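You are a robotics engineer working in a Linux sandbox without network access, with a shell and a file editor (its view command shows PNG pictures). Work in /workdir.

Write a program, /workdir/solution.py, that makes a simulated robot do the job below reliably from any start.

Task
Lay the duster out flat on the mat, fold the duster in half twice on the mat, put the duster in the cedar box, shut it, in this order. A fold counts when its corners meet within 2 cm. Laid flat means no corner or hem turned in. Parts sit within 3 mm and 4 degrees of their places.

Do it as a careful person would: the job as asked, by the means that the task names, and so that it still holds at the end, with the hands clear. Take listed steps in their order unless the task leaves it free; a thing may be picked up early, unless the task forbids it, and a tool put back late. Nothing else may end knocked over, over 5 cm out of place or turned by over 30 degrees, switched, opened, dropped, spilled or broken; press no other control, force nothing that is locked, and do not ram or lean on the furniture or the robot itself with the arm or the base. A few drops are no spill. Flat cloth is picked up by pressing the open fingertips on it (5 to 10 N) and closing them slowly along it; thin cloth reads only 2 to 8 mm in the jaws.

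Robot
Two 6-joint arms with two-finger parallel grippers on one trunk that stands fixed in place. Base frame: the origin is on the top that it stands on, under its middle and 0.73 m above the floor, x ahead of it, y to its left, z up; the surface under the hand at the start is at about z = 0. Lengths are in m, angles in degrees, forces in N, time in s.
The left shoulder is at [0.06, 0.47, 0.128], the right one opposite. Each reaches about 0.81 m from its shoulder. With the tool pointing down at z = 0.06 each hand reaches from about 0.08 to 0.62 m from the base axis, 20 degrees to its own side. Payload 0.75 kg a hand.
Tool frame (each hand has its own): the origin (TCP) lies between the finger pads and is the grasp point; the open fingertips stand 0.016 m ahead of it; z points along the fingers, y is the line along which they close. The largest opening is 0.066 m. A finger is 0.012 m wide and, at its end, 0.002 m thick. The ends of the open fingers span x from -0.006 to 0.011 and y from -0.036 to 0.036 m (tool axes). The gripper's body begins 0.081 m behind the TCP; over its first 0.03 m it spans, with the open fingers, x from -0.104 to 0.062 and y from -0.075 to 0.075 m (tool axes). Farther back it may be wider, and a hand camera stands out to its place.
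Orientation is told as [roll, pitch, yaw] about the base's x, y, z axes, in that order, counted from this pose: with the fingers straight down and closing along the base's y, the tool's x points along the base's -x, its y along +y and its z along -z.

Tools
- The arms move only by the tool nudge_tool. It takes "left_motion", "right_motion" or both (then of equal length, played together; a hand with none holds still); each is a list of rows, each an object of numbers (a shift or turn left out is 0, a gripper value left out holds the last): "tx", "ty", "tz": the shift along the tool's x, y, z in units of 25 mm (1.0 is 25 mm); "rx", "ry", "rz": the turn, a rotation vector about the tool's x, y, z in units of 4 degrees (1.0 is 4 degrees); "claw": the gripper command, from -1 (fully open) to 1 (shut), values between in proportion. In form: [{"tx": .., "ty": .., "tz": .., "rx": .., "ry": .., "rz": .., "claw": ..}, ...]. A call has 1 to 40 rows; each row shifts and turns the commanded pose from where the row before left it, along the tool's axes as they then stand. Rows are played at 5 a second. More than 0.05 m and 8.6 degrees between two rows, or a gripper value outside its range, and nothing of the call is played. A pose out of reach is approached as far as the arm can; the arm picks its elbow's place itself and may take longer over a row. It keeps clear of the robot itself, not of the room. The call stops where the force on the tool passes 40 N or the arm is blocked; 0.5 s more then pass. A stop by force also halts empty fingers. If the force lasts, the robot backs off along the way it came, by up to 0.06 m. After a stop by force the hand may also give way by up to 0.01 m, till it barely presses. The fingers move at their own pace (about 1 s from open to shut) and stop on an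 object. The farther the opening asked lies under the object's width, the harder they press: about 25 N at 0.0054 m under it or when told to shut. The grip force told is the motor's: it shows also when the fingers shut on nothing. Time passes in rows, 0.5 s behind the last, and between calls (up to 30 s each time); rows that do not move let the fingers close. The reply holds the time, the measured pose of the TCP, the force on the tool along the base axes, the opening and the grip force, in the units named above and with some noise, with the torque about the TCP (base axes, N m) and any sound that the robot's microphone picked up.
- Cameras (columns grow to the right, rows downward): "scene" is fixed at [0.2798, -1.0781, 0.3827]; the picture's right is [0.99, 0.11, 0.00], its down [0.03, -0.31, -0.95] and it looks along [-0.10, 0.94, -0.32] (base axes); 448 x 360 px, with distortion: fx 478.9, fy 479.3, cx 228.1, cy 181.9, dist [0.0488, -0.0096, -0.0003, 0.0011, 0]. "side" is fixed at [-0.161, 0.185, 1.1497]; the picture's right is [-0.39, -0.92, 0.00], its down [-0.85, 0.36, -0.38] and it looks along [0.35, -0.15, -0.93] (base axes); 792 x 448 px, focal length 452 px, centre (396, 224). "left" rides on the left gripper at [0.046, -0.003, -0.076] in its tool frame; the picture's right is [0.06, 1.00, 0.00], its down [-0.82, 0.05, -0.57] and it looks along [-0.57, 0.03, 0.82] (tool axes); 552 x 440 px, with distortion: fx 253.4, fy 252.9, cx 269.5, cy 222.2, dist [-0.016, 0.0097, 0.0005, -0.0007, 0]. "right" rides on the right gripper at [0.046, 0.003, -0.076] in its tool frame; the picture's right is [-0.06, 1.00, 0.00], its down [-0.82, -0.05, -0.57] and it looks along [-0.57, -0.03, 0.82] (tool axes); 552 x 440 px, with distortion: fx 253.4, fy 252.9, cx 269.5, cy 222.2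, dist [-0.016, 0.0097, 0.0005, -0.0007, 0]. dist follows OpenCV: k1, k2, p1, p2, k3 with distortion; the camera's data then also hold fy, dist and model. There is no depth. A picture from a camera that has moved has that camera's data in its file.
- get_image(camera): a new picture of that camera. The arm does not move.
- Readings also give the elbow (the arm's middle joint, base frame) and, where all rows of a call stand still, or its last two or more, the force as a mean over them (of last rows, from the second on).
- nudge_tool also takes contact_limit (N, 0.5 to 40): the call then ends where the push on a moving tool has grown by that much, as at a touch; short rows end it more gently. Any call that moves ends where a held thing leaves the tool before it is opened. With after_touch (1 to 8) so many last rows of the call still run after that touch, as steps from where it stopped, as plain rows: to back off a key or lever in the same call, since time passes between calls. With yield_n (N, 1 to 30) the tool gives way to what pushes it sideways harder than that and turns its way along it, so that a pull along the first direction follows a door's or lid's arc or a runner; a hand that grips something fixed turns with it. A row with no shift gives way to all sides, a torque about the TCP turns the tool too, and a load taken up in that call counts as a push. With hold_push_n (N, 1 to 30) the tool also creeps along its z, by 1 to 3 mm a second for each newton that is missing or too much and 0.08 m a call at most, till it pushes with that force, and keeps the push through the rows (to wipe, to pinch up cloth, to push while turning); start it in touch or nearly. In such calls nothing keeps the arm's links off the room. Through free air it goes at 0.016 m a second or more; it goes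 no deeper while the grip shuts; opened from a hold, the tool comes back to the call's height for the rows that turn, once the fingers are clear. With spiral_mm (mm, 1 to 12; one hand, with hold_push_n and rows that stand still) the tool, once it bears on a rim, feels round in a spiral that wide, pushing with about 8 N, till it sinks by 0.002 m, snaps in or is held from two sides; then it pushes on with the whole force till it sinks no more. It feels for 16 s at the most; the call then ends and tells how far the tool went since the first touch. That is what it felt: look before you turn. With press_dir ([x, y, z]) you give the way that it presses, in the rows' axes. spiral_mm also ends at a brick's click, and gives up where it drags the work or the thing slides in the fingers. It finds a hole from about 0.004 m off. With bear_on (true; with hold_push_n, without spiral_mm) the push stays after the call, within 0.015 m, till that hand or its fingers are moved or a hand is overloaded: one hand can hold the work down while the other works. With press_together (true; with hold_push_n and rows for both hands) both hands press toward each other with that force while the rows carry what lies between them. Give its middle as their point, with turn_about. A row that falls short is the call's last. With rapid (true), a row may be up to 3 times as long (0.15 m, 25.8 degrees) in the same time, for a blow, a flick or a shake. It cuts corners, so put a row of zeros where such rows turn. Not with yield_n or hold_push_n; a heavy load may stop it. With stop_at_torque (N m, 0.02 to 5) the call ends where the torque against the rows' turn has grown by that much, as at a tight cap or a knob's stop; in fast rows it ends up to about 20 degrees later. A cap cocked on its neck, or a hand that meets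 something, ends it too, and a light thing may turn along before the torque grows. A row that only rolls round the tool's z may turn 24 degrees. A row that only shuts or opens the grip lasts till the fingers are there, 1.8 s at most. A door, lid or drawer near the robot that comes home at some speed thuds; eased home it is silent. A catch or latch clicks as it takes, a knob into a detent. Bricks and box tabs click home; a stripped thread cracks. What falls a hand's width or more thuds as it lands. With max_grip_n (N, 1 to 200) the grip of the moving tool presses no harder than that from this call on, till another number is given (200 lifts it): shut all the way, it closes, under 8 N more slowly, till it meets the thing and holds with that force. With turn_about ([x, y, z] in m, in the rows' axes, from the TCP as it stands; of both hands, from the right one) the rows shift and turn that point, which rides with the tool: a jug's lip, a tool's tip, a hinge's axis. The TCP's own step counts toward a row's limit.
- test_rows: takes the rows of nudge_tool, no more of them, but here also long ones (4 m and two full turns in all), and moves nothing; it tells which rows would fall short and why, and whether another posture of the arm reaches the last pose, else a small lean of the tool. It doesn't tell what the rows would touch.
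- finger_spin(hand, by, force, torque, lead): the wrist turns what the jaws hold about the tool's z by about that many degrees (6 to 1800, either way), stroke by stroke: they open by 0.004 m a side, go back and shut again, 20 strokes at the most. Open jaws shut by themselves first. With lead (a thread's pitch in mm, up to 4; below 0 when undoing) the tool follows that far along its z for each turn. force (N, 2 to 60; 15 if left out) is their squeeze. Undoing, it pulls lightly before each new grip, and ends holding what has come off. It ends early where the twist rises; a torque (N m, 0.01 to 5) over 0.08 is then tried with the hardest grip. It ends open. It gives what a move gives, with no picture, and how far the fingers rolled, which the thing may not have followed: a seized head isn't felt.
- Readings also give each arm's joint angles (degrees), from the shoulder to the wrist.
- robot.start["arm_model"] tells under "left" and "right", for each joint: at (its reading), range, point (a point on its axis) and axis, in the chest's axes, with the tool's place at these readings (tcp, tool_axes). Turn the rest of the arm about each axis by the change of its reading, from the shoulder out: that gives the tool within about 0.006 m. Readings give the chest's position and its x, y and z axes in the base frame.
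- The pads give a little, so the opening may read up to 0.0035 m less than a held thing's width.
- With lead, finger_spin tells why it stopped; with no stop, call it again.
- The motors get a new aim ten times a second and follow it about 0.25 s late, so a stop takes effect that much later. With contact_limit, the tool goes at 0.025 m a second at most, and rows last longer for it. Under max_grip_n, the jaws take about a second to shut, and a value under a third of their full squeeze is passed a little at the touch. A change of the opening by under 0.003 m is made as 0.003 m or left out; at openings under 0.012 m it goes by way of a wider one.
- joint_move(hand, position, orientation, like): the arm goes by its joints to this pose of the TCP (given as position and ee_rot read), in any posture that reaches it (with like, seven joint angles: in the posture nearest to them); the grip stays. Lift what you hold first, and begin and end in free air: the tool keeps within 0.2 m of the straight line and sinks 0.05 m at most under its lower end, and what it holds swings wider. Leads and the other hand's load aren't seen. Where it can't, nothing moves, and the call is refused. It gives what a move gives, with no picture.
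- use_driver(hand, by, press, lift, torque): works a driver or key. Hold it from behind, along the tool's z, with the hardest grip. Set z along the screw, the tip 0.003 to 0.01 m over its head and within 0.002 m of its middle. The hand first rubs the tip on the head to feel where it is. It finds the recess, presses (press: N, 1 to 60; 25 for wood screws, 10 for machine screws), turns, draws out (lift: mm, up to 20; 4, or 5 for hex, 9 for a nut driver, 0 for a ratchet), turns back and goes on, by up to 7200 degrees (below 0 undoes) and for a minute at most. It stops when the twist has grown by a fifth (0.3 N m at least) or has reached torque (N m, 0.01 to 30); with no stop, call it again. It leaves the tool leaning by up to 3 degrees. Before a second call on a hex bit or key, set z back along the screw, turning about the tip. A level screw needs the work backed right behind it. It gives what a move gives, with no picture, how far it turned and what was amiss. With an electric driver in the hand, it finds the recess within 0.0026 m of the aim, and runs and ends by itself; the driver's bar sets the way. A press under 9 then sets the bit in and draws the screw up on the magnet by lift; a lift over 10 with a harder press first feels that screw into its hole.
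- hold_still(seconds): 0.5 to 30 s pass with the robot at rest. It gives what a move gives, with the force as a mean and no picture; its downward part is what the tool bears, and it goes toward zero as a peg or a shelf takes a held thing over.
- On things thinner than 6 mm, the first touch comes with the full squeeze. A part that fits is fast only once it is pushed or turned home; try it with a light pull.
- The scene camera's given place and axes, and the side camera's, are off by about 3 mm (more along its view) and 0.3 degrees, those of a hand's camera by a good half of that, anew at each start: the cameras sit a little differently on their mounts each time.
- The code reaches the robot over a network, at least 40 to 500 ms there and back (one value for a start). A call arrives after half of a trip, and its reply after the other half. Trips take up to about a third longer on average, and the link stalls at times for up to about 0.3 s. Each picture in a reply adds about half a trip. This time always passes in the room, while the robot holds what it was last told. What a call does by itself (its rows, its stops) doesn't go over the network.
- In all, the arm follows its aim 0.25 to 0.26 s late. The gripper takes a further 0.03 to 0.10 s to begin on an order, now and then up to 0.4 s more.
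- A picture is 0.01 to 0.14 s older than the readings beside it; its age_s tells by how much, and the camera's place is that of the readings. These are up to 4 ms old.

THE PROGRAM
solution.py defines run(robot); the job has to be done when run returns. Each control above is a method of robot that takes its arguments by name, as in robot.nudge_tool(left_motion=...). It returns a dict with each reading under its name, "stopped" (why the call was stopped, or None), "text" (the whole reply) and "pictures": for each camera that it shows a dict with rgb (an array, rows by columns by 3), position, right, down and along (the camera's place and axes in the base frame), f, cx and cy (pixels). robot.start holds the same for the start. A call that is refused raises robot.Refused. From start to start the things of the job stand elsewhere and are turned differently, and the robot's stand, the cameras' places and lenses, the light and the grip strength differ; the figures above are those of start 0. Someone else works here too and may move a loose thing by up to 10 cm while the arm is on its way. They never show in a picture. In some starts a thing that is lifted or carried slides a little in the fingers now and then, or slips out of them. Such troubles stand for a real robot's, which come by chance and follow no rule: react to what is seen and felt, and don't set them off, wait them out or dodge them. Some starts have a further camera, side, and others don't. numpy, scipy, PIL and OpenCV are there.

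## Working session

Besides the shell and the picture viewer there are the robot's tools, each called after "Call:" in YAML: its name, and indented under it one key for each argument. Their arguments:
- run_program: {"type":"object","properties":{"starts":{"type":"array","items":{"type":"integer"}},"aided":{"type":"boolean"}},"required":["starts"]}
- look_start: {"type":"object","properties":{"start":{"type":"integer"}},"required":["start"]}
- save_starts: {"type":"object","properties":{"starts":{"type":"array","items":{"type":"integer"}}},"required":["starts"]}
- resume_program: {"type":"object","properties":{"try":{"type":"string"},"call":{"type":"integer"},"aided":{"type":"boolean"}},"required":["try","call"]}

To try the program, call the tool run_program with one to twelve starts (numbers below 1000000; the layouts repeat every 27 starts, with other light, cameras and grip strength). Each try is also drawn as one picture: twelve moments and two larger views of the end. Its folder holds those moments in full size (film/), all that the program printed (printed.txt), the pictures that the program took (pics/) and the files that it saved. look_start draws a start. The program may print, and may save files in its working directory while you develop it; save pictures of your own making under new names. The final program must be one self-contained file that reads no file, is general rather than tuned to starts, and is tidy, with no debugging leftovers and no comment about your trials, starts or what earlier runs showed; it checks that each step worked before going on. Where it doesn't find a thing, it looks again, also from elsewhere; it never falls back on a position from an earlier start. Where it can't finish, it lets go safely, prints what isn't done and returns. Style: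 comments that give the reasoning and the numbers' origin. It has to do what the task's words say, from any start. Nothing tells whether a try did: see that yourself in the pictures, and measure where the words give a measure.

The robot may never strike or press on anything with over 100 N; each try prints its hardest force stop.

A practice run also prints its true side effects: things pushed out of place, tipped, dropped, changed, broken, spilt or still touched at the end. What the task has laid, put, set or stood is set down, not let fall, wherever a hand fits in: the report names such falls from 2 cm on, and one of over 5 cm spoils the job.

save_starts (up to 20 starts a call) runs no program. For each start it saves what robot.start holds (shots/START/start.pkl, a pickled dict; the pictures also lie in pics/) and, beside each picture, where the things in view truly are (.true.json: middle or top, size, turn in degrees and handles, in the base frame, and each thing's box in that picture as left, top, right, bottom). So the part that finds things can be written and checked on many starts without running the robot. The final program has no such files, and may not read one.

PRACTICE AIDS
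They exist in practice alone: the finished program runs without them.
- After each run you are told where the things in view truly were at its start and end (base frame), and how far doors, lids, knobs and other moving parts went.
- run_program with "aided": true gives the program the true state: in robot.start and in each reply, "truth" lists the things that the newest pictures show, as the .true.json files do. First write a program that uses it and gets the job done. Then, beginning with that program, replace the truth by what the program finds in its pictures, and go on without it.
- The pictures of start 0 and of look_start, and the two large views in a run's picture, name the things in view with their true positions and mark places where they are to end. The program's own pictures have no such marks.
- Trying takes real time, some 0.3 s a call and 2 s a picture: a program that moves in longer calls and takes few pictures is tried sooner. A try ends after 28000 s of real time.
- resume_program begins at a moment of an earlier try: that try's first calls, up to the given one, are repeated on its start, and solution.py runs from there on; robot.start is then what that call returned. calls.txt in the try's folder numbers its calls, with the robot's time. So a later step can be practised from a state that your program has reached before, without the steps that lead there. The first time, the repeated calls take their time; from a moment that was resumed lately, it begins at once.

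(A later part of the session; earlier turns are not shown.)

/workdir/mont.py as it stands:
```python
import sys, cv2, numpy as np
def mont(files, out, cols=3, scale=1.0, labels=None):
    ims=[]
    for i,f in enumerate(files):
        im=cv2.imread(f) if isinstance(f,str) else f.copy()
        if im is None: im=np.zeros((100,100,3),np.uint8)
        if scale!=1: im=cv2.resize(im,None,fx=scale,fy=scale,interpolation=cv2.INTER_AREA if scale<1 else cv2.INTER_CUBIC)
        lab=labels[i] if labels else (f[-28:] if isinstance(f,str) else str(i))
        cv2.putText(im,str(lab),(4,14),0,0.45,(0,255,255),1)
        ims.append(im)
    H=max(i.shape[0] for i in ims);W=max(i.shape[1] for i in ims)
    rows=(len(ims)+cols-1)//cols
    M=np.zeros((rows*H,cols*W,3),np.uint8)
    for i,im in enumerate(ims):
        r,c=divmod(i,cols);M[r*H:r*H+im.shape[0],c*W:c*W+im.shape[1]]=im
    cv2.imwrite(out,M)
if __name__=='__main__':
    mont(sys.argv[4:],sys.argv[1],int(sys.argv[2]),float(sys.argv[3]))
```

Call:
run_program:
  starts: [0,1,2,3,4,5,6,7,8,9,10,11]
  aided: true

```text
start 0: the program ran to its end; ended at 26 s after 12 calls; force stops 0; side effects: none; picture: runs/005_start0/film.png
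truly, at the start (base frame, m): duster middle [0.336, -0.489, 0.015], its own corners [[0.339, -0.611, 0.025], [0.289, -0.561, 0.018], [0.284, -0.347, 0.003], [0.419, -0.525, 0.023]], 36% lying open; mat top [0.158, -0.131, 0.0], turned 90.0 degrees; duster box top [0.288, 0.204, 0.017], turned -180.0 degrees; cedar lid middle [0.04, 0.225, 0.027], turned -79.0 degrees; cedar box middle [0.288, 0.204, 0.035], turned -90.0 degrees; cedar box job board middle [0.183, 0.204, 0.006], turned -90.0 degrees
truly, at the end (base frame, m): duster middle [0.337, -0.485, 0.014], its own corners [[0.341, -0.612, 0.025], [0.287, -0.561, 0.008], [0.275, -0.336, 0.002], [0.415, -0.525, 0.024]], 40% lying open; mat top [0.158, -0.131, 0.0], turned 90.0 degrees; duster box top [0.288, 0.204, 0.017], turned -180.0 degrees; cedar lid middle [0.04, 0.225, 0.027], turned -79.0 degrees; cedar box middle [0.288, 0.204, 0.035], turned -90.0 degrees; cedar box job board middle [0.183, 0.204, 0.006], turned -90.0 degrees
t1.9 right cmd [ 0.2916 -0.3677  0.12  ] -> [0.2906, -0.3669, 0.1234] [0.2, -0.3, 20.2] F [0.0, 0.5, 4.8] w 0.066 0.1   
t3.2 right cmd [ 0.2916 -0.3677  0.05  ] -> [0.2931, -0.3664, 0.0532] [0.2, -0.1, 20.1] F [-0.1, 0.7, 4.4] w 0.04 0.0   
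t4.2 right cmd [ 0.29   -0.3689  0.0468] -> [0.2921, -0.367, 0.0497] [0.1, -0.3, 20.1] F [2.2, -0.3, 5.2] w 0.04 0.0   
t6.7 right cmd [ 0.29   -0.3689 -0.0132] -> [0.2922, -0.3674, 0.0175] [0.0, -0.2, 20.0] F [0.3, 0.3, -1.2] w 0.04 0.0 stopped in row 9 (right hand): the force on the tool changed by as much as was asked; the commanded pose now lies on the row's line, as far along as t {'contact_limit': 5} 
t12.4 right cmd [ 0.2922 -0.3674  0.0175] -> [0.294, -0.367, 0.0175] [-0.2, -0.7, 20.1] F [0.58, -0.55, 10.96] w 0.0 19.5  {'hold_push_n': 7} 
   look right {'centre': [0.337, -0.484, 0.014], 'top_z': 0.054, 'own_corners': [[0.334, -0.61, 0.027], [0.286, -0.561, 0.006], [0.293, -0.365, 0.0], [0.413, -0.527, 0.025]], 'lies_open': 0.37}
t14.5 right cmd [ 0.2916 -0.3677  0.05  ] -> [0.2852, -0.3695, 0.0427] [0.0, 1.6, 20.1] F [-3.1, -1.4, -1.2] w 0.0 19.3 stopped in row 3 (right hand): the held thing left the tool; the commanded pose is now the measured one  
t18.8 right cmd [0.25 0.03 0.05] -> [0.2518, 0.0261, 0.0473] [-0.8, -0.1, 0.2] F [-5.0, -14.7, -0.3] w 0.0 20.4   
t20.1 right cmd [0.25  0.03  0.022] -> [0.2529, 0.029, 0.0233] [-0.5, -0.3, 0.1] F [0.9, 1.7, 3.5] w 0.0 20.4   
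t22.7 right cmd [0.25  0.03  0.022] -> [0.253, 0.0281, 0.0197] [-0.6, -0.3, 0.1] F [0.16, 0.2, 2.33] w 0.04 0.1   
t25.6 right cmd [ 0.33 -0.17  0.27] -> [0.3329, -0.167, 0.2596] [-1.6, 25.3, -1.1] F [2.6, 1.6, -3.6] w 0.066 0.0   
   look right {'centre': [0.337, -0.485, 0.014], 'top_z': 0.054, 'own_corners': [[0.341, -0.612, 0.025], [0.287, -0.561, 0.008], [0.275, -0.336, 0.002], [0.415, -0.525, 0.024]], 'lies_open': 0.4}

start 1: the program ran to its end; ended at 33 s after 12 calls; force stops 0; side effects: none; picture: runs/005_start1/film.png
truly, at the start (base frame, m): duster middle [0.312, -0.491, 0.015], its own corners [[0.369, -0.597, 0.02], [0.293, -0.578, 0.011], [0.278, -0.372, 0.007], [0.392, -0.494, 0.021]], 30% lying open; mat top [0.158, -0.131, 0.0], turned 90.0 degrees; duster box top [0.288, 0.204, 0.017], turned -180.0 degrees; cedar lid middle [0.063, 0.204, 0.027], turned -90.0 degrees; cedar box middle [0.288, 0.204, 0.035], turned -90.0 degrees; cedar box job board middle [0.183, 0.204, 0.006], turned -90.0 degrees
truly, at the end (base frame, m): duster middle [0.26, -0.109, 0.006], its own corners [[0.273, -0.287, 0.001], [0.148, -0.17, 0.001], [0.292, 0.016, 0.001], [0.269, -0.092, 0.001]], 60% lying open; mat top [0.158, -0.131, 0.0], turned 90.0 degrees; duster box top [0.288, 0.204, 0.017], turned -180.0 degrees; cedar lid middle [0.063, 0.204, 0.027], turned -90.0 degrees; cedar box middle [0.288, 0.204, 0.035], turned -90.0 degrees; cedar box job board middle [0.183, 0.204, 0.006], turned -90.0 degrees
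t2.2 right cmd [ 0.284  -0.3932  0.12  ] -> [0.284, -0.3915, 0.1211] [-0.1, -0.5, 15.8] F [0.9, 0.7, 4.8] w 0.066 0.0   
t3.4 right cmd [ 0.284  -0.3932  0.05  ] -> [0.2862, -0.392, 0.0535] [0.2, -0.5, 15.8] F [2.0, 0.6, 4.2] w 0.04 0.1   
t4.3 right cmd [ 0.2819 -0.3943  0.0465] -> [0.284, -0.3926, 0.0492] [0.2, -0.1, 15.8] F [2.0, 0.0, 5.0] w 0.04 0.1   
t6.6 right cmd [ 0.2819 -0.3943 -0.0135] -> [0.284, -0.3927, 0.0187] [0.2, -0.3, 16.1] F [0.8, -0.6, -1.3] w 0.04 0.1 stopped in row 9 (right hand): the force on the tool changed by as much as was asked; the commanded pose now lies on the row's line, as far along as t {'contact_limit': 5} 
t16.8 right cmd [ 0.284  -0.3927  0.0187] -> [0.2852, -0.3941, 0.0182] [0.0, -0.5, 15.8] F [1.36, -0.68, 11.54] w 0.0047 7.9  {'hold_push_n': 7} 
   look right {'centre': [0.312, -0.485, 0.013], 'top_z': 0.053, 'own_corners': [[0.369, -0.597, 0.021], [0.292, -0.578, 0.009], [0.273, -0.364, 0.01], [0.394, -0.486, 0.011]], 'lies_open': 0.3}
t18.5 right cmd [ 0.284  -0.3932  0.05  ] -> [0.2772, -0.3945, 0.0421] [-0.1, 1.7, 16.3] F [0.4, -1.2, -8.4] w 0.002 28.9   
t25.1 right cmd [0.25 0.03 0.04] -> [0.2474, 0.0254, 0.0299] [-1.1, 0.6, 0.7] F [-6.9, -16.4, -1.7] w 0.002 28.7   
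t26.1 right cmd [0.25  0.03  0.022] -> [0.2488, 0.0293, 0.0196] [-0.6, 0.3, 0.6] F [1.2, 4.6, 8.5] w 0.002 29.2   
t29.9 right cmd [0.25  0.03  0.022] -> [0.2489, 0.0295, 0.0199] [-0.5, 0.3, 0.6] F [0.1, 0.58, 1.04] w 0.0403 0.0   
t32.6 right cmd [ 0.33 -0.17  0.27] -> [0.3335, -0.1659, 0.2521] [-2.2, 26.7, -0.9] F [2.0, 1.1, -6.2] w 0.066 0.0   
   look right {'centre': [0.26, -0.109, 0.006], 'top_z': 0.032, 'own_corners': [[0.273, -0.287, 0.001], [0.148, -0.17, 0.001], [0.292, 0.016, 0.001], [0.269, -0.092, 0.001]], 'lies_open': 0.6}

start 2: the program ran to its end; ended at 33 s after 13 calls; force stops 0; side effects: none; picture: runs/005_start2/film.png
truly, at the start (base frame, m): duster middle [0.329, -0.473, 0.015], its own corners [[0.402, -0.538, 0.001], [0.339, -0.585, 0.001], [0.266, -0.367, 0.001], [0.412, -0.475, 0.01]], 36% lying open; mat top [0.158, -0.131, 0.0], turned 90.0 degrees; duster box top [0.288, 0.204, 0.017], turned -180.0 degrees; cedar lid middle [0.063, 0.204, 0.027], turned -90.0 degrees; cedar box middle [0.288, 0.204, 0.035], turned -90.0 degrees; cedar box job board middle [0.183, 0.204, 0.006], turned -90.0 degrees
truly, at the end (base frame, m): duster middle [0.33, -0.472, 0.014], its own corners [[0.402, -0.538, 0.001], [0.339, -0.585, 0.001], [0.269, -0.371, 0.001], [0.409, -0.47, 0.012]], 37% lying open; mat top [0.158, -0.131, 0.0], turned 90.0 degrees; duster box top [0.288, 0.204, 0.017], turned -180.0 degrees; cedar lid middle [0.063, 0.204, 0.027], turned -90.0 degrees; cedar box middle [0.288, 0.204, 0.035], turned -90.0 degrees; cedar box job board middle [0.183, 0.204, 0.006], turned -90.0 degrees
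t2.0 right cmd [ 0.2772 -0.3859  0.12  ] -> [0.2776, -0.3846, 0.1247] [-0.3, -0.5, 30.2] F [1.2, -0.6, 5.4] w 0.0661 0.1   
t3.2 right cmd [ 0.2772 -0.3859  0.05  ] -> [0.2779, -0.3846, 0.0551] [-0.3, -0.3, 30.6] F [1.6, 0.7, 5.0] w 0.04 0.1   
t4.2 right cmd [ 0.2766 -0.3872  0.0449] -> [0.2793, -0.3856, 0.0486] [0.2, -0.2, 30.7] F [2.2, 1.4, 5.0] w 0.04 0.1   
t6.5 right cmd [ 0.2766 -0.3872 -0.0151] -> [0.2811, -0.3856, 0.018] [0.2, -0.6, 30.7] F [-0.5, 0.4, -0.2] w 0.04 0.2 stopped in row 8 (right hand): the force on the tool changed by as much as was asked; the commanded pose now lies on the row's line, as far along as t {'contact_limit': 5} 
t16.1 right cmd [ 0.2811 -0.3856  0.018 ] -> [0.2818, -0.3825, 0.0182] [0.2, -1.0, 30.6] F [-2.71, 1.23, 11.16] w 0.0 2.8  {'hold_push_n': 7} 
   look right {'centre': [0.33, -0.471, 0.014], 'top_z': 0.051, 'own_corners': [[0.402, -0.538, 0.001], [0.339, -0.585, 0.001], [0.274, -0.375, 0.0], [0.408, -0.467, 0.015]], 'lies_open': 0.36}
t18.0 right cmd [ 0.2772 -0.3859  0.05  ] -> [0.272, -0.3905, 0.0421] [0.2, 1.5, 31.0] F [-1.9, -0.3, 0.3] w 0.0 0.0 stopped in row 3 (right hand): the held thing left the tool; the commanded pose is now the measured one  
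t27.4 right cmd [0.25 0.03 0.04] -> [0.2491, 0.0276, 0.0357] [-0.7, -0.1, 0.0] F [-5.7, -16.0, 0.0] w 0.0 0.0   
t28.4 right cmd [0.25  0.03  0.022] -> [0.2499, 0.0301, 0.0226] [-0.2, -0.3, 0.0] F [1.5, 3.5, 4.6] w 0.0 0.1   
t30.2 right cmd [0.25  0.03  0.022] -> [0.25, 0.0299, 0.0205] [-0.2, -0.3, 0.0] F [0.54, 0.88, 3.51] w 0.0397 0.1   
t33.0 right cmd [ 0.33 -0.17  0.27] -> [0.3337, -0.1689, 0.2565] [-1.5, 26.0, -0.9] F [0.9, -0.6, -6.2] w 0.0658 0.0   
   look right {'centre': [0.33, -0.472, 0.014], 'top_z': 0.051, 'own_corners': [[0.402, -0.538, 0.001], [0.339, -0.585, 0.001], [0.269, -0.371, 0.001], [0.409, -0.47, 0.012]], 'lies_open': 0.37}

start 3: the program ran to its end; ended at 24 s after 12 calls; force stops 0; side effects: none; picture: runs/005_start3/film.png
truly, at the start (base frame, m): duster middle [0.256, -0.436, 0.015], its own corners [[0.297, -0.559, 0.019], [0.223, -0.532, 0.011], [0.224, -0.326, 0.001], [0.337, -0.433, 0.005]], 37% lying open; mat top [0.158, -0.131, 0.0], turned 90.0 degrees; duster box top [0.288, 0.204, 0.017], turned -180.0 degrees; cedar lid middle [0.058, 0.235, 0.027], turned 170.0 degrees; cedar box middle [0.288, 0.204, 0.035], turned -90.0 degrees; cedar box job board middle [0.183, 0.204, 0.006], turned -90.0 degrees
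truly, at the end (base frame, m): duster middle [0.258, -0.435, 0.015], its own corners [[0.299, -0.558, 0.018], [0.224, -0.531, 0.004], [0.223, -0.348, 0.001], [0.343, -0.426, 0.001]], 36% lying open; mat top [0.158, -0.131, 0.0], turned 90.0 degrees; duster box top [0.288, 0.204, 0.017], turned -180.0 degrees; cedar lid middle [0.058, 0.235, 0.027], turned 170.0 degrees; cedar box middle [0.288, 0.204, 0.035], turned -90.0 degrees; cedar box job board middle [0.183, 0.204, 0.006], turned -90.0 degrees
t1.6 right cmd [ 0.2301 -0.3471  0.12  ] -> [0.2324, -0.348, 0.1238] [-0.1, -0.5, 16.0] F [1.1, 0.8, 5.9] w 0.066 0.1   
t2.8 right cmd [ 0.2301 -0.3471  0.05  ] -> [0.2331, -0.3465, 0.0541] [-0.1, -0.3, 16.0] F [2.0, 2.0, 3.7] w 0.04 0.0   
t3.7 right cmd [ 0.2272 -0.3477  0.0459] -> [0.2309, -0.3467, 0.0498] [-0.1, -0.2, 16.3] F [1.5, 0.4, 5.5] w 0.04 0.1   
t5.7 right cmd [ 0.2272 -0.3477 -0.0141] -> [0.2281, -0.3476, 0.0224] [-0.3, 0.2, 16.4] F [1.0, -0.2, -7.2] w 0.04 0.2 stopped in row 7 (right hand): the force on the tool changed by as much as was asked; the commanded pose now lies on the row's line, as far along as t {'contact_limit': 5} 
t12.9 right cmd [ 0.2281 -0.3476  0.0224] -> [0.233, -0.3434, 0.0199] [0.4, -1.1, 16.8] F [-1.08, -0.14, 9.59] w 0.0 25.8  {'hold_push_n': 7} 
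   look right {'centre': [0.259, -0.435, 0.015], 'top_z': 0.046, 'own_corners': [[0.299, -0.558, 0.017], [0.223, -0.531, 0.004], [0.231, -0.344, 0.0], [0.344, -0.426, 0.001]], 'lies_open': 0.37}
t14.2 right cmd [ 0.2301 -0.3471  0.05  ] -> [0.2249, -0.3507, 0.0432] [-0.6, 1.3, 16.2] F [-0.4, 1.1, -7.3] w 0.0 25.8   
t18.0 right cmd [0.25 0.03 0.05] -> [0.252, 0.0216, 0.0385] [-1.4, 0.4, -0.1] F [-5.9, -16.3, -0.6] w 0.0 25.7   
t19.1 right cmd [0.25  0.03  0.022] -> [0.2532, 0.0254, 0.0191] [-0.9, 0.2, -0.2] F [2.7, 5.0, 11.8] w 0.0 26.3   
t21.1 right cmd [0.25  0.03  0.022] -> [0.2553, 0.02, 0.0197] [-1.8, 0.5, 0.3] F [-0.91, -6.39, 13.6] w 0.0384 0.0   
t24.0 right cmd [ 0.33 -0.17  0.27] -> [0.3339, -0.1696, 0.2532] [-2.3, 26.5, -1.6] F [0.1, 0.2, -5.9] w 0.066 0.0   
   look right {'centre': [0.258, -0.435, 0.015], 'top_z': 0.046, 'own_corners': [[0.299, -0.558, 0.018], [0.224, -0.531, 0.004], [0.223, -0.348, 0.001], [0.343, -0.426, 0.001]], 'lies_open': 0.36}

start 4: the program ran to its end; ended at 34 s after 12 calls; force stops 0; side effects: none; picture: runs/005_start4/film.png
truly, at the start (base frame, m): duster middle [0.315, -0.477, 0.016], its own corners [[0.343, -0.598, 0.016], [0.271, -0.555, 0.014], [0.281, -0.35, 0.001], [0.397, -0.494, 0.014]], 36% lying open; mat top [0.158, -0.131, 0.0], turned 90.0 degrees; duster box top [0.288, 0.204, 0.017], turned -180.0 degrees; cedar lid middle [0.063, 0.204, 0.027], turned -90.0 degrees; cedar box middle [0.288, 0.204, 0.035], turned -90.0 degrees; cedar box job board middle [0.183, 0.204, 0.006], turned -90.0 degrees
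truly, at the end (base frame, m): duster middle [0.316, -0.478, 0.015], its own corners [[0.343, -0.598, 0.016], [0.271, -0.555, 0.013], [0.275, -0.353, 0.001], [0.396, -0.496, 0.016]], 35% lying open; mat top [0.158, -0.131, 0.0], turned 90.0 degrees; duster box top [0.288, 0.204, 0.017], turned -180.0 degrees; cedar lid middle [0.063, 0.204, 0.027], turned -90.0 degrees; cedar box middle [0.288, 0.204, 0.035], turned -90.0 degrees; cedar box job board middle [0.183, 0.204, 0.006], turned -90.0 degrees
t1.9 right cmd [ 0.2867 -0.3713  0.12  ] -> [0.2891, -0.3726, 0.1244] [-0.1, -0.3, 15.0] F [3.2, 0.9, 4.1] w 0.066 0.0   
t3.5 right cmd [ 0.2867 -0.3713  0.05  ] -> [0.2884, -0.3726, 0.0529] [0.0, -0.5, 15.0] F [1.3, 1.6, 4.3] w 0.0401 0.0   
t4.7 right cmd [ 0.285  -0.3699  0.0471] -> [0.2882, -0.3726, 0.0499] [-0.1, -0.4, 14.9] F [1.6, -0.1, 5.3] w 0.0401 0.1   
t7.4 right cmd [ 0.285  -0.3699 -0.0129] -> [0.2892, -0.3704, 0.0184] [0.0, -0.6, 14.8] F [4.1, 1.6, -0.7] w 0.0401 0.1 stopped in row 9 (right hand): the force on the tool changed by as much as was asked; the commanded pose now lies on the row's line, as far along as t {'contact_limit': 5} 
t17.1 right cmd [ 0.2892 -0.3704  0.0184] -> [0.2885, -0.3686, 0.0183] [-0.2, -0.5, 15.0] F [-0.73, 1.25, 10.82] w 0.0 0.1  {'hold_push_n': 7} 
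   look right {'centre': [0.317, -0.478, 0.015], 'top_z': 0.052, 'own_corners': [[0.343, -0.598, 0.016], [0.271, -0.555, 0.013], [0.283, -0.364, 0.0], [0.396, -0.497, 0.017]], 'lies_open': 0.34}
t19.1 right cmd [ 0.2867 -0.3713  0.05  ] -> [0.2801, -0.3761, 0.0414] [-0.5, 1.5, 15.1] F [-0.8, -0.4, -7.9] w 0.0 0.1   
t25.8 right cmd [0.25 0.03 0.04] -> [0.2499, 0.0216, 0.029] [-1.3, 0.5, 0.2] F [-6.6, -14.8, -0.5] w 0.0 0.1   
t27.1 right cmd [0.25  0.03  0.022] -> [0.2512, 0.0252, 0.0172] [-0.8, 0.3, 0.1] F [1.8, 3.7, 9.0] w 0.0 0.0   
t30.5 right cmd [0.25  0.03  0.022] -> [0.2521, 0.0244, 0.0178] [-0.8, 0.2, 0.1] F [1.49, 3.26, 2.42] w 0.0405 0.1   
t33.6 right cmd [ 0.33 -0.17  0.27] -> [0.3329, -0.1721, 0.2548] [-2.0, 26.3, -1.3] F [-3.0, -2.8, -5.4] w 0.066 0.1   
   look right {'centre': [0.316, -0.478, 0.015], 'top_z': 0.052, 'own_corners': [[0.343, -0.598, 0.016], [0.271, -0.555, 0.013], [0.275, -0.353, 0.001], [0.396, -0.496, 0.016]], 'lies_open': 0.35}

start 5: the program ran to its end; ended at 34 s after 13 calls; force stops 0; side effects: none; picture: runs/005_start5/film.png
truly, at the start (base frame, m): duster middle [0.269, -0.467, 0.017], its own corners [[0.33, -0.558, 0.006], [0.255, -0.539, 0.025], [0.195, -0.348, 0.003], [0.332, -0.5, 0.007]], 30% lying open; mat top [0.158, -0.131, 0.0], turned 90.0 degrees; duster box top [0.288, 0.204, 0.017], turned -180.0 degrees; cedar lid middle [0.063, 0.204, 0.027], turned -90.0 degrees; cedar box middle [0.288, 0.204, 0.035], turned -90.0 degrees; cedar box job board middle [0.183, 0.204, 0.006], turned -90.0 degrees
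truly, at the end (base frame, m): duster middle [0.27, -0.467, 0.016], its own corners [[0.33, -0.558, 0.006], [0.255, -0.539, 0.026], [0.196, -0.352, 0.002], [0.332, -0.5, 0.006]], 31% lying open; mat top [0.158, -0.131, 0.0], turned 90.0 degrees; duster box top [0.288, 0.204, 0.017], turned -180.0 degrees; cedar lid middle [0.063, 0.204, 0.027], turned -90.0 degrees; cedar box middle [0.288, 0.204, 0.035], turned -90.0 degrees; cedar box job board middle [0.183, 0.204, 0.006], turned -90.0 degrees
t2.1 right cmd [ 0.2066 -0.3667  0.12  ] -> [0.2061, -0.3647, 0.1222] [0.0, -0.1, 31.8] F [4.7, 4.7, 2.3] w 0.066 0.1   
t3.5 right cmd [ 0.2066 -0.3667  0.05  ] -> [0.2083, -0.3652, 0.0532] [0.1, -0.6, 32.0] F [-0.3, 1.4, 4.9] w 0.0401 0.0   
t4.7 right cmd [ 0.2049 -0.3682  0.0468] -> [0.2069, -0.3665, 0.0493] [0.1, -0.3, 31.9] F [-0.9, 0.7, 4.6] w 0.0401 0.1   
t7.2 right cmd [ 0.2049 -0.3682 -0.0132] -> [0.2085, -0.3655, 0.0183] [0.1, -0.5, 31.8] F [2.3, 1.2, -0.7] w 0.0401 0.1 stopped in row 9 (right hand): the force on the tool changed by as much as was asked; the commanded pose now lies on the row's line, as far along as t {'contact_limit': 5} 
t14.8 right cmd [ 0.2085 -0.3655  0.0183] -> [0.2093, -0.3649, 0.018] [0.1, -0.6, 32.0] F [-0.31, -0.42, 11.17] w 0.0 25.5  {'hold_push_n': 7} 
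   look right {'centre': [0.27, -0.466, 0.016], 'top_z': 0.058, 'own_corners': [[0.33, -0.558, 0.006], [0.254, -0.539, 0.026], [0.208, -0.363, 0.0], [0.332, -0.5, 0.006]], 'lies_open': 0.3}
t16.6 right cmd [ 0.2066 -0.3667  0.05  ] -> [0.2006, -0.3707, 0.0425] [-0.1, 1.2, 31.3] F [1.6, 0.0, -7.5] w 0.0 25.8   
t26.6 right cmd [0.25 0.03 0.04] -> [0.251, 0.0239, 0.0293] [-1.5, 0.5, -0.3] F [-5.1, -15.1, 1.1] w 0.0 25.9   
t27.8 right cmd [0.25  0.03  0.022] -> [0.2522, 0.0268, 0.0157] [-1.1, 0.4, -0.4] F [0.8, 0.8, 7.8] w 0.0 25.8   
t30.2 right cmd [0.25  0.03  0.022] -> [0.2532, 0.0232, 0.0163] [-1.5, 0.5, 0.3] F [-0.96, -5.02, 11.07] w 0.0382 0.1   
t33.1 right cmd [ 0.33 -0.17  0.27] -> [0.3343, -0.1679, 0.2526] [-2.1, 26.3, -1.4] F [-1.5, -1.2, -4.7] w 0.066 0.1   
   look right {'centre': [0.27, -0.467, 0.016], 'top_z': 0.057, 'own_corners': [[0.33, -0.558, 0.006], [0.255, -0.539, 0.026], [0.196, -0.352, 0.002], [0.332, -0.5, 0.006]], 'lies_open': 0.31}

start 6: the program ran to its end; ended at 29 s after 12 calls; force stops 0; side effects: none; picture: runs/005_start6/film.png
truly, at the start (base frame, m): duster middle [0.362, -0.477, 0.016], its own corners [[0.387, -0.596, 0.019], [0.314, -0.568, 0.001], [0.321, -0.334, 0.002], [0.436, -0.508, 0.023]], 36% lying open; mat top [0.158, -0.131, 0.0], turned 90.0 degrees; duster box top [0.288, 0.204, 0.017], turned -180.0 degrees; cedar lid middle [0.063, 0.204, 0.027], turned -90.0 degrees; cedar box middle [0.288, 0.204, 0.035], turned -90.0 degrees; cedar box job board middle [0.183, 0.204, 0.006], turned -90.0 degrees
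truly, at the end (base frame, m): duster middle [0.363, -0.472, 0.014], its own corners [[0.386, -0.595, 0.02], [0.31, -0.567, 0.001], [0.314, -0.316, 0.002], [0.432, -0.506, 0.028]], 39% lying open; mat top [0.158, -0.131, 0.0], turned 90.0 degrees; duster box top [0.288, 0.204, 0.017], turned -180.0 degrees; cedar lid middle [0.063, 0.204, 0.027], turned -90.0 degrees; cedar box middle [0.288, 0.204, 0.035], turned -90.0 degrees; cedar box job board middle [0.183, 0.204, 0.006], turned -90.0 degrees
t2.2 right cmd [ 0.3271 -0.3551  0.12  ] -> [0.3262, -0.3541, 0.1238] [0.0, -0.1, 15.7] F [1.9, 1.2, 4.2] w 0.066 0.1   
t3.4 right cmd [ 0.3271 -0.3551  0.05  ] -> [0.3276, -0.3542, 0.0538] [-0.1, -0.2, 16.0] F [0.8, 0.3, 3.7] w 0.04 0.0   
t4.3 right cmd [ 0.3265 -0.3561  0.0462] -> [0.3271, -0.3546, 0.0495] [-0.1, -0.3, 16.2] F [0.3, 0.7, 5.4] w 0.04 0.1   
t6.6 right cmd [ 0.3265 -0.3561 -0.0138] -> [0.3283, -0.3543, 0.0182] [-0.1, -0.5, 16.2] F [1.8, 0.7, 0.0] w 0.0398 0.1 stopped in row 9 (right hand): the force on the tool changed by as much as was asked; the commanded pose now lies on the row's line, as far along as t {'contact_limit': 5} 
t16.4 right cmd [ 0.3283 -0.3543  0.0182] -> [0.3298, -0.3555, 0.0168] [0.2, -0.7, 15.6] F [0.22, -1.36, 10.55] w 0.0 20.4  {'hold_push_n': 7} 
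   look right {'centre': [0.364, -0.472, 0.015], 'top_z': 0.051, 'own_corners': [[0.386, -0.595, 0.02], [0.31, -0.567, 0.001], [0.321, -0.317, 0.002], [0.432, -0.507, 0.028]], 'lies_open': 0.38}
t17.7 right cmd [ 0.3271 -0.3551  0.05  ] -> [0.3203, -0.3556, 0.0394] [-0.1, 1.9, 16.4] F [0.7, -0.3, -7.6] w 0.0 20.7   
t21.9 right cmd [0.25 0.03 0.05] -> [0.2453, 0.0259, 0.0415] [-1.0, 0.7, 0.5] F [-5.6, -14.6, -0.3] w 0.0 20.1   
t23.1 right cmd [0.25  0.03  0.022] -> [0.2463, 0.0288, 0.018] [-0.7, 0.6, 0.4] F [1.0, 2.8, 4.4] w 0.0 20.4   
t25.6 right cmd [0.25  0.03  0.022] -> [0.2459, 0.0286, 0.0171] [-0.8, 0.7, 0.4] F [0.6, 0.96, 4.12] w 0.04 0.1   
t28.4 right cmd [ 0.33 -0.17  0.27] -> [0.3324, -0.1683, 0.2553] [-1.8, 26.5, -0.8] F [-1.5, 0.4, -5.7] w 0.066 0.0   
   look right {'centre': [0.363, -0.472, 0.014], 'top_z': 0.05, 'own_corners': [[0.386, -0.595, 0.02], [0.31, -0.567, 0.001], [0.314, -0.316, 0.002], [0.432, -0.506, 0.028]], 'lies_open': 0.39}

start 7: the program ran to its end; ended at 27 s after 12 calls; force stops 0; side effects: none; picture: runs/005_start7/film.png
truly, at the start (base frame, m): duster middle [0.351, -0.476, 0.016], its own corners [[0.375, -0.588, 0.01], [0.303, -0.555, 0.001], [0.333, -0.337, 0.002], [0.419, -0.521, 0.001]], 33% lying open; mat top [0.158, -0.131, 0.0], turned 90.0 degrees; duster box top [0.288, 0.204, 0.017], turned -180.0 degrees; cedar lid middle [0.063, 0.204, 0.027], turned -90.0 degrees; cedar box middle [0.288, 0.204, 0.035], turned -90.0 degrees; cedar box job board middle [0.183, 0.204, 0.006], turned -90.0 degrees
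truly, at the end (base frame, m): duster middle [0.352, -0.474, 0.015], its own corners [[0.374, -0.589, 0.009], [0.303, -0.556, 0.001], [0.338, -0.33, 0.001], [0.421, -0.52, 0.001]], 34% lying open; mat top [0.158, -0.131, 0.0], turned 90.0 degrees; duster box top [0.288, 0.204, 0.017], turned -180.0 degrees; cedar lid middle [0.063, 0.204, 0.027], turned -90.0 degrees; cedar box middle [0.288, 0.204, 0.035], turned -90.0 degrees; cedar box job board middle [0.183, 0.204, 0.006], turned -90.0 degrees
t1.9 right cmd [ 0.3358 -0.3588  0.12  ] -> [0.3379, -0.3617, 0.1242] [0.1, -0.5, 7.1] F [1.0, 0.4, 4.5] w 0.066 0.1   
t3.1 right cmd [ 0.3358 -0.3588  0.05  ] -> [0.338, -0.3615, 0.0559] [0.2, -0.8, 7.1] F [1.6, 1.2, 3.6] w 0.04 0.1   
t4.2 right cmd [ 0.3337 -0.3561  0.0441] -> [0.3367, -0.3587, 0.0488] [0.0, 0.0, 7.7] F [1.3, -0.1, 5.0] w 0.04 0.0   
t6.5 right cmd [ 0.3337 -0.3561 -0.0159] -> [0.3391, -0.3566, 0.0182] [0.1, -0.3, 7.6] F [0.2, -0.1, 0.0] w 0.04 0.1 stopped in row 8 (right hand): the force on the tool changed by as much as was asked; the commanded pose now lies on the row's line, as far along as t {'contact_limit': 5} 
t12.2 right cmd [ 0.3391 -0.3566  0.0182] -> [0.3417, -0.3551, 0.0179] [0.3, -1.1, 7.7] F [-1.26, 0.43, 10.5] w 0.0 25.7  {'hold_push_n': 7} 
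   look right {'centre': [0.353, -0.473, 0.015], 'top_z': 0.051, 'own_corners': [[0.374, -0.589, 0.01], [0.303, -0.556, 0.001], [0.343, -0.354, 0.0], [0.421, -0.52, 0.001]], 'lies_open': 0.33}
t13.7 right cmd [ 0.3358 -0.3588  0.05  ] -> [0.329, -0.3606, 0.0393] [-0.5, 2.1, 7.5] F [0.1, 0.6, -8.2] w 0.0 25.6   
t20.2 right cmd [0.25 0.03 0.04] -> [0.2518, 0.024, 0.0322] [-1.2, 0.4, 0.0] F [-5.3, -15.5, 0.0] w 0.0 26.4   
t21.3 right cmd [0.25  0.03  0.022] -> [0.2527, 0.0273, 0.0181] [-0.7, 0.2, -0.1] F [1.2, 1.7, 5.1] w 0.0 25.9   
t23.9 right cmd [0.25  0.03  0.022] -> [0.2529, 0.0225, 0.0175] [-1.6, 0.7, 0.6] F [0.27, -1.48, 7.56] w 0.0391 0.0   
t26.8 right cmd [ 0.33 -0.17  0.27] -> [0.333, -0.1705, 0.2537] [-2.1, 26.5, -1.2] F [0.2, 1.0, -4.6] w 0.066 0.0   
   look right {'centre': [0.352, -0.474, 0.015], 'top_z': 0.051, 'own_corners': [[0.374, -0.589, 0.009], [0.303, -0.556, 0.001], [0.338, -0.33, 0.001], [0.421, -0.52, 0.001]], 'lies_open': 0.34}

start 8: the program ran to its end; ended at 33 s after 13 calls; force stops 0; side effects: none; picture: runs/005_start8/film.png
truly, at the start (base frame, m): duster middle [0.274, -0.461, 0.017], its own corners [[0.328, -0.56, 0.017], [0.246, -0.534, 0.019], [0.228, -0.346, 0.001], [0.35, -0.488, 0.007]], 29% lying open; mat top [0.158, -0.131, 0.0], turned 90.0 degrees; duster box top [0.288, 0.204, 0.017], turned -180.0 degrees; cedar lid middle [0.063, 0.204, 0.027], turned -90.0 degrees; cedar box middle [0.288, 0.204, 0.035], turned -90.0 degrees; cedar box job board middle [0.183, 0.204, 0.006], turned -90.0 degrees
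truly, at the end (base frame, m): duster middle [0.276, -0.457, 0.016], its own corners [[0.328, -0.56, 0.017], [0.247, -0.535, 0.018], [0.194, -0.332, 0.004], [0.358, -0.482, 0.01]], 32% lying open; mat top [0.158, -0.131, 0.0], turned 90.0 degrees; duster box top [0.288, 0.204, 0.017], turned -180.0 degrees; cedar lid middle [0.063, 0.204, 0.027], turned -90.0 degrees; cedar box middle [0.288, 0.204, 0.035], turned -90.0 degrees; cedar box job board middle [0.183, 0.204, 0.006], turned -90.0 degrees
t2.1 right cmd [ 0.2362 -0.3664  0.12  ] -> [0.238, -0.3665, 0.121] [-0.1, 0.2, 21.8] F [6.6, 4.1, 1.9] w 0.066 0.1   
t3.6 right cmd [ 0.2362 -0.3664  0.05  ] -> [0.2376, -0.3672, 0.0531] [0.1, -0.7, 21.8] F [0.1, 0.2, 3.4] w 0.04 0.0   
t4.9 right cmd [ 0.2347 -0.3657  0.0469] -> [0.2361, -0.3667, 0.0493] [0.0, 0.3, 21.7] F [2.2, 0.1, 1.5] w 0.04 0.0   
t7.5 right cmd [ 0.2347 -0.3657 -0.0131] -> [0.2383, -0.363, 0.0175] [-0.1, -0.2, 21.7] F [3.9, 2.2, -1.1] w 0.04 0.1 stopped in row 9 (right hand): the force on the tool changed by as much as was asked; the commanded pose now lies on the row's line, as far along as t {'contact_limit': 5} 
t13.3 right cmd [ 0.2383 -0.363   0.0175] -> [0.2382, -0.3631, 0.017] [-0.2, -0.2, 21.7] F [0.89, -0.76, 10.99] w 0.0 25.8  {'hold_push_n': 7} 
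   look right {'centre': [0.277, -0.456, 0.016], 'top_z': 0.049, 'own_corners': [[0.328, -0.56, 0.017], [0.247, -0.535, 0.018], [0.225, -0.345, 0.001], [0.358, -0.482, 0.01]], 'lies_open': 0.3}
t15.3 right cmd [ 0.2362 -0.3664  0.05  ] -> [0.2314, -0.3685, 0.0432] [0.0, 1.3, 22.0] F [0.1, 0.3, -6.9] w 0.0 25.9   
t25.3 right cmd [0.25 0.03 0.04] -> [0.2495, 0.0281, 0.0319] [-0.7, 0.6, 0.2] F [-4.5, -14.5, 0.0] w 0.0 26.0   
t26.6 right cmd [0.25  0.03  0.022] -> [0.2506, 0.0296, 0.0194] [-0.3, 0.4, 0.1] F [0.9, 1.6, 4.4] w 0.0 25.6   
t28.8 right cmd [0.25  0.03  0.022] -> [0.2501, 0.029, 0.0176] [-0.3, 0.4, 0.1] F [0.86, 1.36, 3.96] w 0.04 0.0   
t32.0 right cmd [ 0.33 -0.17  0.27] -> [0.3339, -0.167, 0.2577] [-1.6, 26.4, -0.8] F [-1.5, -1.3, -6.3] w 0.066 0.1   
   look right {'centre': [0.276, -0.457, 0.016], 'top_z': 0.05, 'own_corners': [[0.328, -0.56, 0.017], [0.247, -0.535, 0.018], [0.194, -0.332, 0.004], [0.358, -0.482, 0.01]], 'lies_open': 0.32}

start 9: the program ran to its end; ended at 42 s after 12 calls; force stops 0; side effects: none; picture: runs/005_start9/film.png
truly, at the start (base frame, m): duster middle [0.342, -0.465, 0.016], its own corners [[0.372, -0.58, 0.001], [0.302, -0.533, 0.019], [0.314, -0.334, 0.001], [0.422, -0.498, 0.019]], 34% lying open; mat top [0.158, -0.131, 0.0], turned 90.0 degrees; duster box top [0.288, 0.204, 0.017], turned -180.0 degrees; cedar lid middle [0.061, 0.214, 0.027], turned -170.0 degrees; cedar box middle [0.288, 0.204, 0.035], turned -90.0 degrees; cedar box job board middle [0.183, 0.204, 0.006], turned -90.0 degrees
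truly, at the end (base frame, m): duster middle [0.265, -0.118, 0.007], its own corners [[0.26, -0.271, 0.002], [0.17, -0.19, 0.001], [0.219, 0.06, 0.012], [0.429, -0.102, 0.001]], 72% lying open; mat top [0.158, -0.131, 0.0], turned 90.0 degrees; duster box top [0.288, 0.204, 0.017], turned -180.0 degrees; cedar lid middle [0.061, 0.214, 0.027], turned -170.0 degrees; cedar box middle [0.288, 0.204, 0.035], turned -90.0 degrees; cedar box job board middle [0.183, 0.204, 0.006], turned -90.0 degrees
t1.9 right cmd [ 0.3186 -0.3555  0.12  ] -> [0.319, -0.3535, 0.1246] [0.0, -0.5, 12.0] F [1.1, 0.6, 4.8] w 0.0659 0.0   
t3.4 right cmd [ 0.3186 -0.3555  0.05  ] -> [0.3193, -0.354, 0.0544] [0.4, -0.5, 12.0] F [2.0, 1.1, 4.7] w 0.0402 0.1   
t4.7 right cmd [ 0.3179 -0.357   0.0456] -> [0.32, -0.3555, 0.0491] [-0.1, -0.2, 11.9] F [1.7, -0.3, 4.8] w 0.0402 0.0   
t7.3 right cmd [ 0.3179 -0.357  -0.0144] -> [0.3217, -0.3551, 0.0178] [-0.1, -0.6, 12.0] F [-1.7, 0.3, -0.3] w 0.0398 0.1 stopped in row 9 (right hand): the force on the tool changed by as much as was asked; the commanded pose now lies on the row's line, as far along as t {'contact_limit': 5} 
t13.1 right cmd [ 0.3217 -0.3551  0.0178] -> [0.3242, -0.3558, 0.0175] [-0.1, -1.1, 11.4] F [-2.93, -2.22, 10.37] w 0.0101 31.2  {'hold_push_n': 7} 
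   look right {'centre': [0.344, -0.462, 0.015], 'top_z': 0.051, 'own_corners': [[0.371, -0.58, 0.002], [0.301, -0.533, 0.018], [0.306, -0.341, 0.001], [0.417, -0.502, 0.014]], 'lies_open': 0.32}
t15.1 right cmd [ 0.3186 -0.3555  0.05  ] -> [0.3126, -0.3573, 0.0398] [-0.3, 1.6, 12.6] F [-0.7, -1.5, -7.8] w 0.0023 6.6   
t19.5 right cmd [0.25 0.03 0.05] -> [0.2443, 0.0249, 0.0428] [-0.6, 0.5, 0.9] F [-5.5, -16.4, -0.3] w 0.0023 6.7   
t21.0 right cmd [0.25  0.03  0.022] -> [0.246, 0.0292, 0.0208] [0.0, 0.2, 0.8] F [0.7, 1.8, 5.9] w 0.0023 6.3   
t38.6 right cmd [0.25  0.03  0.022] -> [0.2444, 0.028, 0.0153] [-0.7, 0.5, 0.6] F [-2.19, -6.24, 1.57] w 0.0406 0.1   
t41.7 right cmd [ 0.33 -0.17  0.27] -> [0.3312, -0.1698, 0.2581] [-1.3, 25.9, -0.2] F [-6.0, -5.7, -7.0] w 0.0659 0.1   
   look right {'centre': [0.265, -0.118, 0.007], 'top_z': 0.029, 'own_corners': [[0.26, -0.271, 0.002], [0.17, -0.19, 0.001], [0.219, 0.06, 0.012], [0.429, -0.102, 0.001]], 'lies_open': 0.72}

start 10: the program ran to its end; ended at 31 s after 12 calls; force stops 0; side effects: none; picture: runs/005_start10/film.png
truly, at the start (base frame, m): duster middle [0.309, -0.472, 0.016], its own corners [[0.397, -0.526, 0.001], [0.317, -0.566, 0.006], [0.237, -0.391, 0.001], [0.382, -0.445, 0.026]], 35% lying open; mat top [0.158, -0.131, 0.0], turned 90.0 degrees; duster box top [0.288, 0.204, 0.017], turned -180.0 degrees; cedar lid middle [0.063, 0.204, 0.027], turned -90.0 degrees; cedar box middle [0.288, 0.204, 0.035], turned -90.0 degrees
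truly, at the end (base frame, m): duster middle [0.313, -0.475, 0.015], its own corners [[0.396, -0.526, 0.001], [0.317, -0.566, 0.005], [0.25, -0.401, 0.001], [0.386, -0.449, 0.025]], 34% lying open; mat top [0.158, -0.131, 0.0], turned 90.0 degrees; duster box top [0.288, 0.204, 0.017], turned -180.0 degrees; cedar lid middle [0.063, 0.204, 0.027], turned -90.0 degrees; cedar box middle [0.288, 0.204, 0.035], turned -90.0 degrees
t2.0 right cmd [ 0.2516 -0.4074  0.12  ] -> [0.2508, -0.4057, 0.1224] [0.1, 0.4, 41.5] F [7.3, 2.5, 2.0] w 0.066 0.0   
t3.5 right cmd [ 0.2516 -0.4074  0.05  ] -> [0.2524, -0.406, 0.0541] [-0.2, -0.4, 41.4] F [0.1, 0.8, 5.7] w 0.04 0.0   
t4.9 right cmd [ 0.2508 -0.4089  0.0459] -> [0.2527, -0.4075, 0.049] [-0.1, -0.2, 41.9] F [1.1, 1.4, 6.1] w 0.04 0.2   
t7.5 right cmd [ 0.2508 -0.4089 -0.0141] -> [0.2543, -0.4072, 0.0187] [-0.2, -0.5, 42.2] F [-1.2, -0.4, 6.3] w 0.04 0.0 stopped in row 8 (right hand): the force on the tool changed by as much as was asked; the commanded pose now lies on the row's line, as far along as t {'contact_limit': 5} 
t13.3 right cmd [ 0.2543 -0.4072  0.0187] -> [0.2583, -0.4054, 0.0183] [-0.6, -1.6, 42.5] F [-0.62, 0.51, 12.12] w 0.0 25.6  {'hold_push_n': 7} 
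   look right {'centre': [0.314, -0.475, 0.015], 'top_z': 0.051, 'own_corners': [[0.396, -0.526, 0.001], [0.317, -0.566, 0.005], [0.257, -0.402, 0.0], [0.385, -0.453, 0.027]], 'lies_open': 0.33}
t15.5 right cmd [ 0.2516 -0.4074  0.05  ] -> [0.2452, -0.4102, 0.0426] [0.7, 1.4, 41.9] F [-0.1, -0.2, -8.7] w 0.0 26.4   
t22.5 right cmd [0.25 0.03 0.04] -> [0.2494, 0.0229, 0.0297] [-1.2, 0.7, 0.0] F [-5.8, -17.0, -1.1] w 0.0 25.7   
t23.8 right cmd [0.25  0.03  0.022] -> [0.2509, 0.0268, 0.0184] [-0.7, 0.5, 0.0] F [0.5, 0.7, 9.4] w 0.0 25.1   
t26.6 right cmd [0.25  0.03  0.022] -> [0.2525, 0.0266, 0.0188] [-0.6, 0.4, -0.1] F [2.44, 5.3, 3.45] w 0.04 0.1   
t29.9 right cmd [ 0.33 -0.17  0.27] -> [0.3338, -0.169, 0.2529] [-2.2, 26.6, -1.4] F [-0.1, -1.0, -5.6] w 0.066 0.1   
   look right {'centre': [0.313, -0.475, 0.015], 'top_z': 0.051, 'own_corners': [[0.396, -0.526, 0.001], [0.317, -0.566, 0.005], [0.25, -0.401, 0.001], [0.386, -0.449, 0.025]], 'lies_open': 0.34}

start 11: the program ran to its end; ended at 30 s after 13 calls; force stops 0; side effects: none; picture: runs/005_start11/film.png
truly, at the start (base frame, m): duster middle [0.321, -0.462, 0.014], its own corners [[0.391, -0.529, 0.002], [0.306, -0.563, 0.009], [0.26, -0.354, 0.001], [0.405, -0.44, 0.008]], 39% lying open; mat top [0.158, -0.131, 0.0], turned 90.0 degrees; duster box top [0.288, 0.204, 0.017], turned -180.0 degrees; cedar lid middle [0.063, 0.204, 0.027], turned -90.0 degrees; cedar box middle [0.288, 0.204, 0.035], turned -90.0 degrees; cedar box job board middle [0.183, 0.204, 0.006], turned -90.0 degrees
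truly, at the end (base frame, m): duster middle [0.321, -0.464, 0.014], its own corners [[0.393, -0.53, 0.003], [0.306, -0.563, 0.009], [0.264, -0.366, 0.001], [0.406, -0.442, 0.009]], 38% lying open; mat top [0.158, -0.131, 0.0], turned 90.0 degrees; duster box top [0.288, 0.204, 0.017], turned -180.0 degrees; cedar lid middle [0.063, 0.204, 0.027], turned -90.0 degrees; cedar box middle [0.288, 0.204, 0.035], turned -90.0 degrees; cedar box job board middle [0.183, 0.204, 0.006], turned -90.0 degrees
t1.8 right cmd [ 0.2708 -0.3732  0.12  ] -> [0.2722, -0.3706, 0.1213] [0.0, 0.0, 29.4] F [6.4, 4.6, 1.6] w 0.066 0.0   
t3.1 right cmd [ 0.2708 -0.3732  0.05  ] -> [0.2727, -0.3712, 0.0549] [-0.1, -0.7, 29.3] F [0.7, 0.4, 3.6] w 0.04 0.1   
t4.1 right cmd [ 0.2689 -0.3751  0.0451] -> [0.2717, -0.3738, 0.049] [-0.1, 0.0, 29.3] F [0.7, 0.8, 4.5] w 0.04 0.1   
t6.4 right cmd [ 0.2689 -0.3751 -0.0149] -> [0.2715, -0.3738, 0.0191] [0.0, 0.2, 29.5] F [0.4, 0.6, 0.7] w 0.04 0.0 stopped in row 8 (right hand): the force on the tool changed by as much as was asked; the commanded pose now lies on the row's line, as far along as t {'contact_limit': 5} 
t12.5 right cmd [ 0.2715 -0.3738  0.0191] -> [0.2722, -0.3732, 0.0183] [0.3, -0.1, 29.8] F [-2.51, -0.16, 10.5] w 0.0 25.5  {'hold_push_n': 7} 
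   look right {'centre': [0.323, -0.465, 0.014], 'top_z': 0.048, 'own_corners': [[0.393, -0.53, 0.003], [0.306, -0.563, 0.009], [0.27, -0.369, 0.0], [0.406, -0.442, 0.009]], 'lies_open': 0.36}
t13.9 right cmd [ 0.2708 -0.3732  0.05  ] -> [0.2658, -0.3762, 0.0423] [0.0, 1.5, 29.2] F [0.0, 0.2, -7.6] w 0.0 25.1   
t23.6 right cmd [0.25 0.03 0.04] -> [0.2483, 0.0248, 0.031] [-1.1, 0.1, 0.0] F [-5.1, -14.1, 0.6] w 0.0 25.3   
t24.7 right cmd [0.25  0.03  0.022] -> [0.2499, 0.0288, 0.0163] [-0.7, -0.1, 0.0] F [0.2, 0.4, 3.8] w 0.0 25.5   
t27.3 right cmd [0.25  0.03  0.022] -> [0.252, 0.0248, 0.0166] [-1.5, 0.2, 0.1] F [-1.13, -4.6, 8.17] w 0.0387 0.1   
t30.2 right cmd [ 0.33 -0.17  0.27] -> [0.3333, -0.1708, 0.2568] [-1.9, 25.8, -1.3] F [-2.8, -2.6, -5.7] w 0.0658 0.0   
   look right {'centre': [0.321, -0.464, 0.014], 'top_z': 0.048, 'own_corners': [[0.393, -0.53, 0.003], [0.306, -0.563, 0.009], [0.264, -0.366, 0.001], [0.406, -0.442, 0.009]], 'lies_open': 0.38}
```

```bash
cd /workdir; python3 - <<'E'
from mont import mont
import glob,cv2
fs=[]
for i in range(12):
    f=sorted(glob.glob(f'runs/005_start{i}/pics/*_right.png')); fs.append(cv2.imread(f[1])[40:260,130:420])
mont(fs,'tmp/a.png',4,1.4,list(range(12)))
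mont([sorted(glob.glob(f'runs/005_start{i}/pics/*_right.png'))[-1] for i in (1,9)],'tmp/b.png',2,1.2)
E
```

```text
(no output)
```

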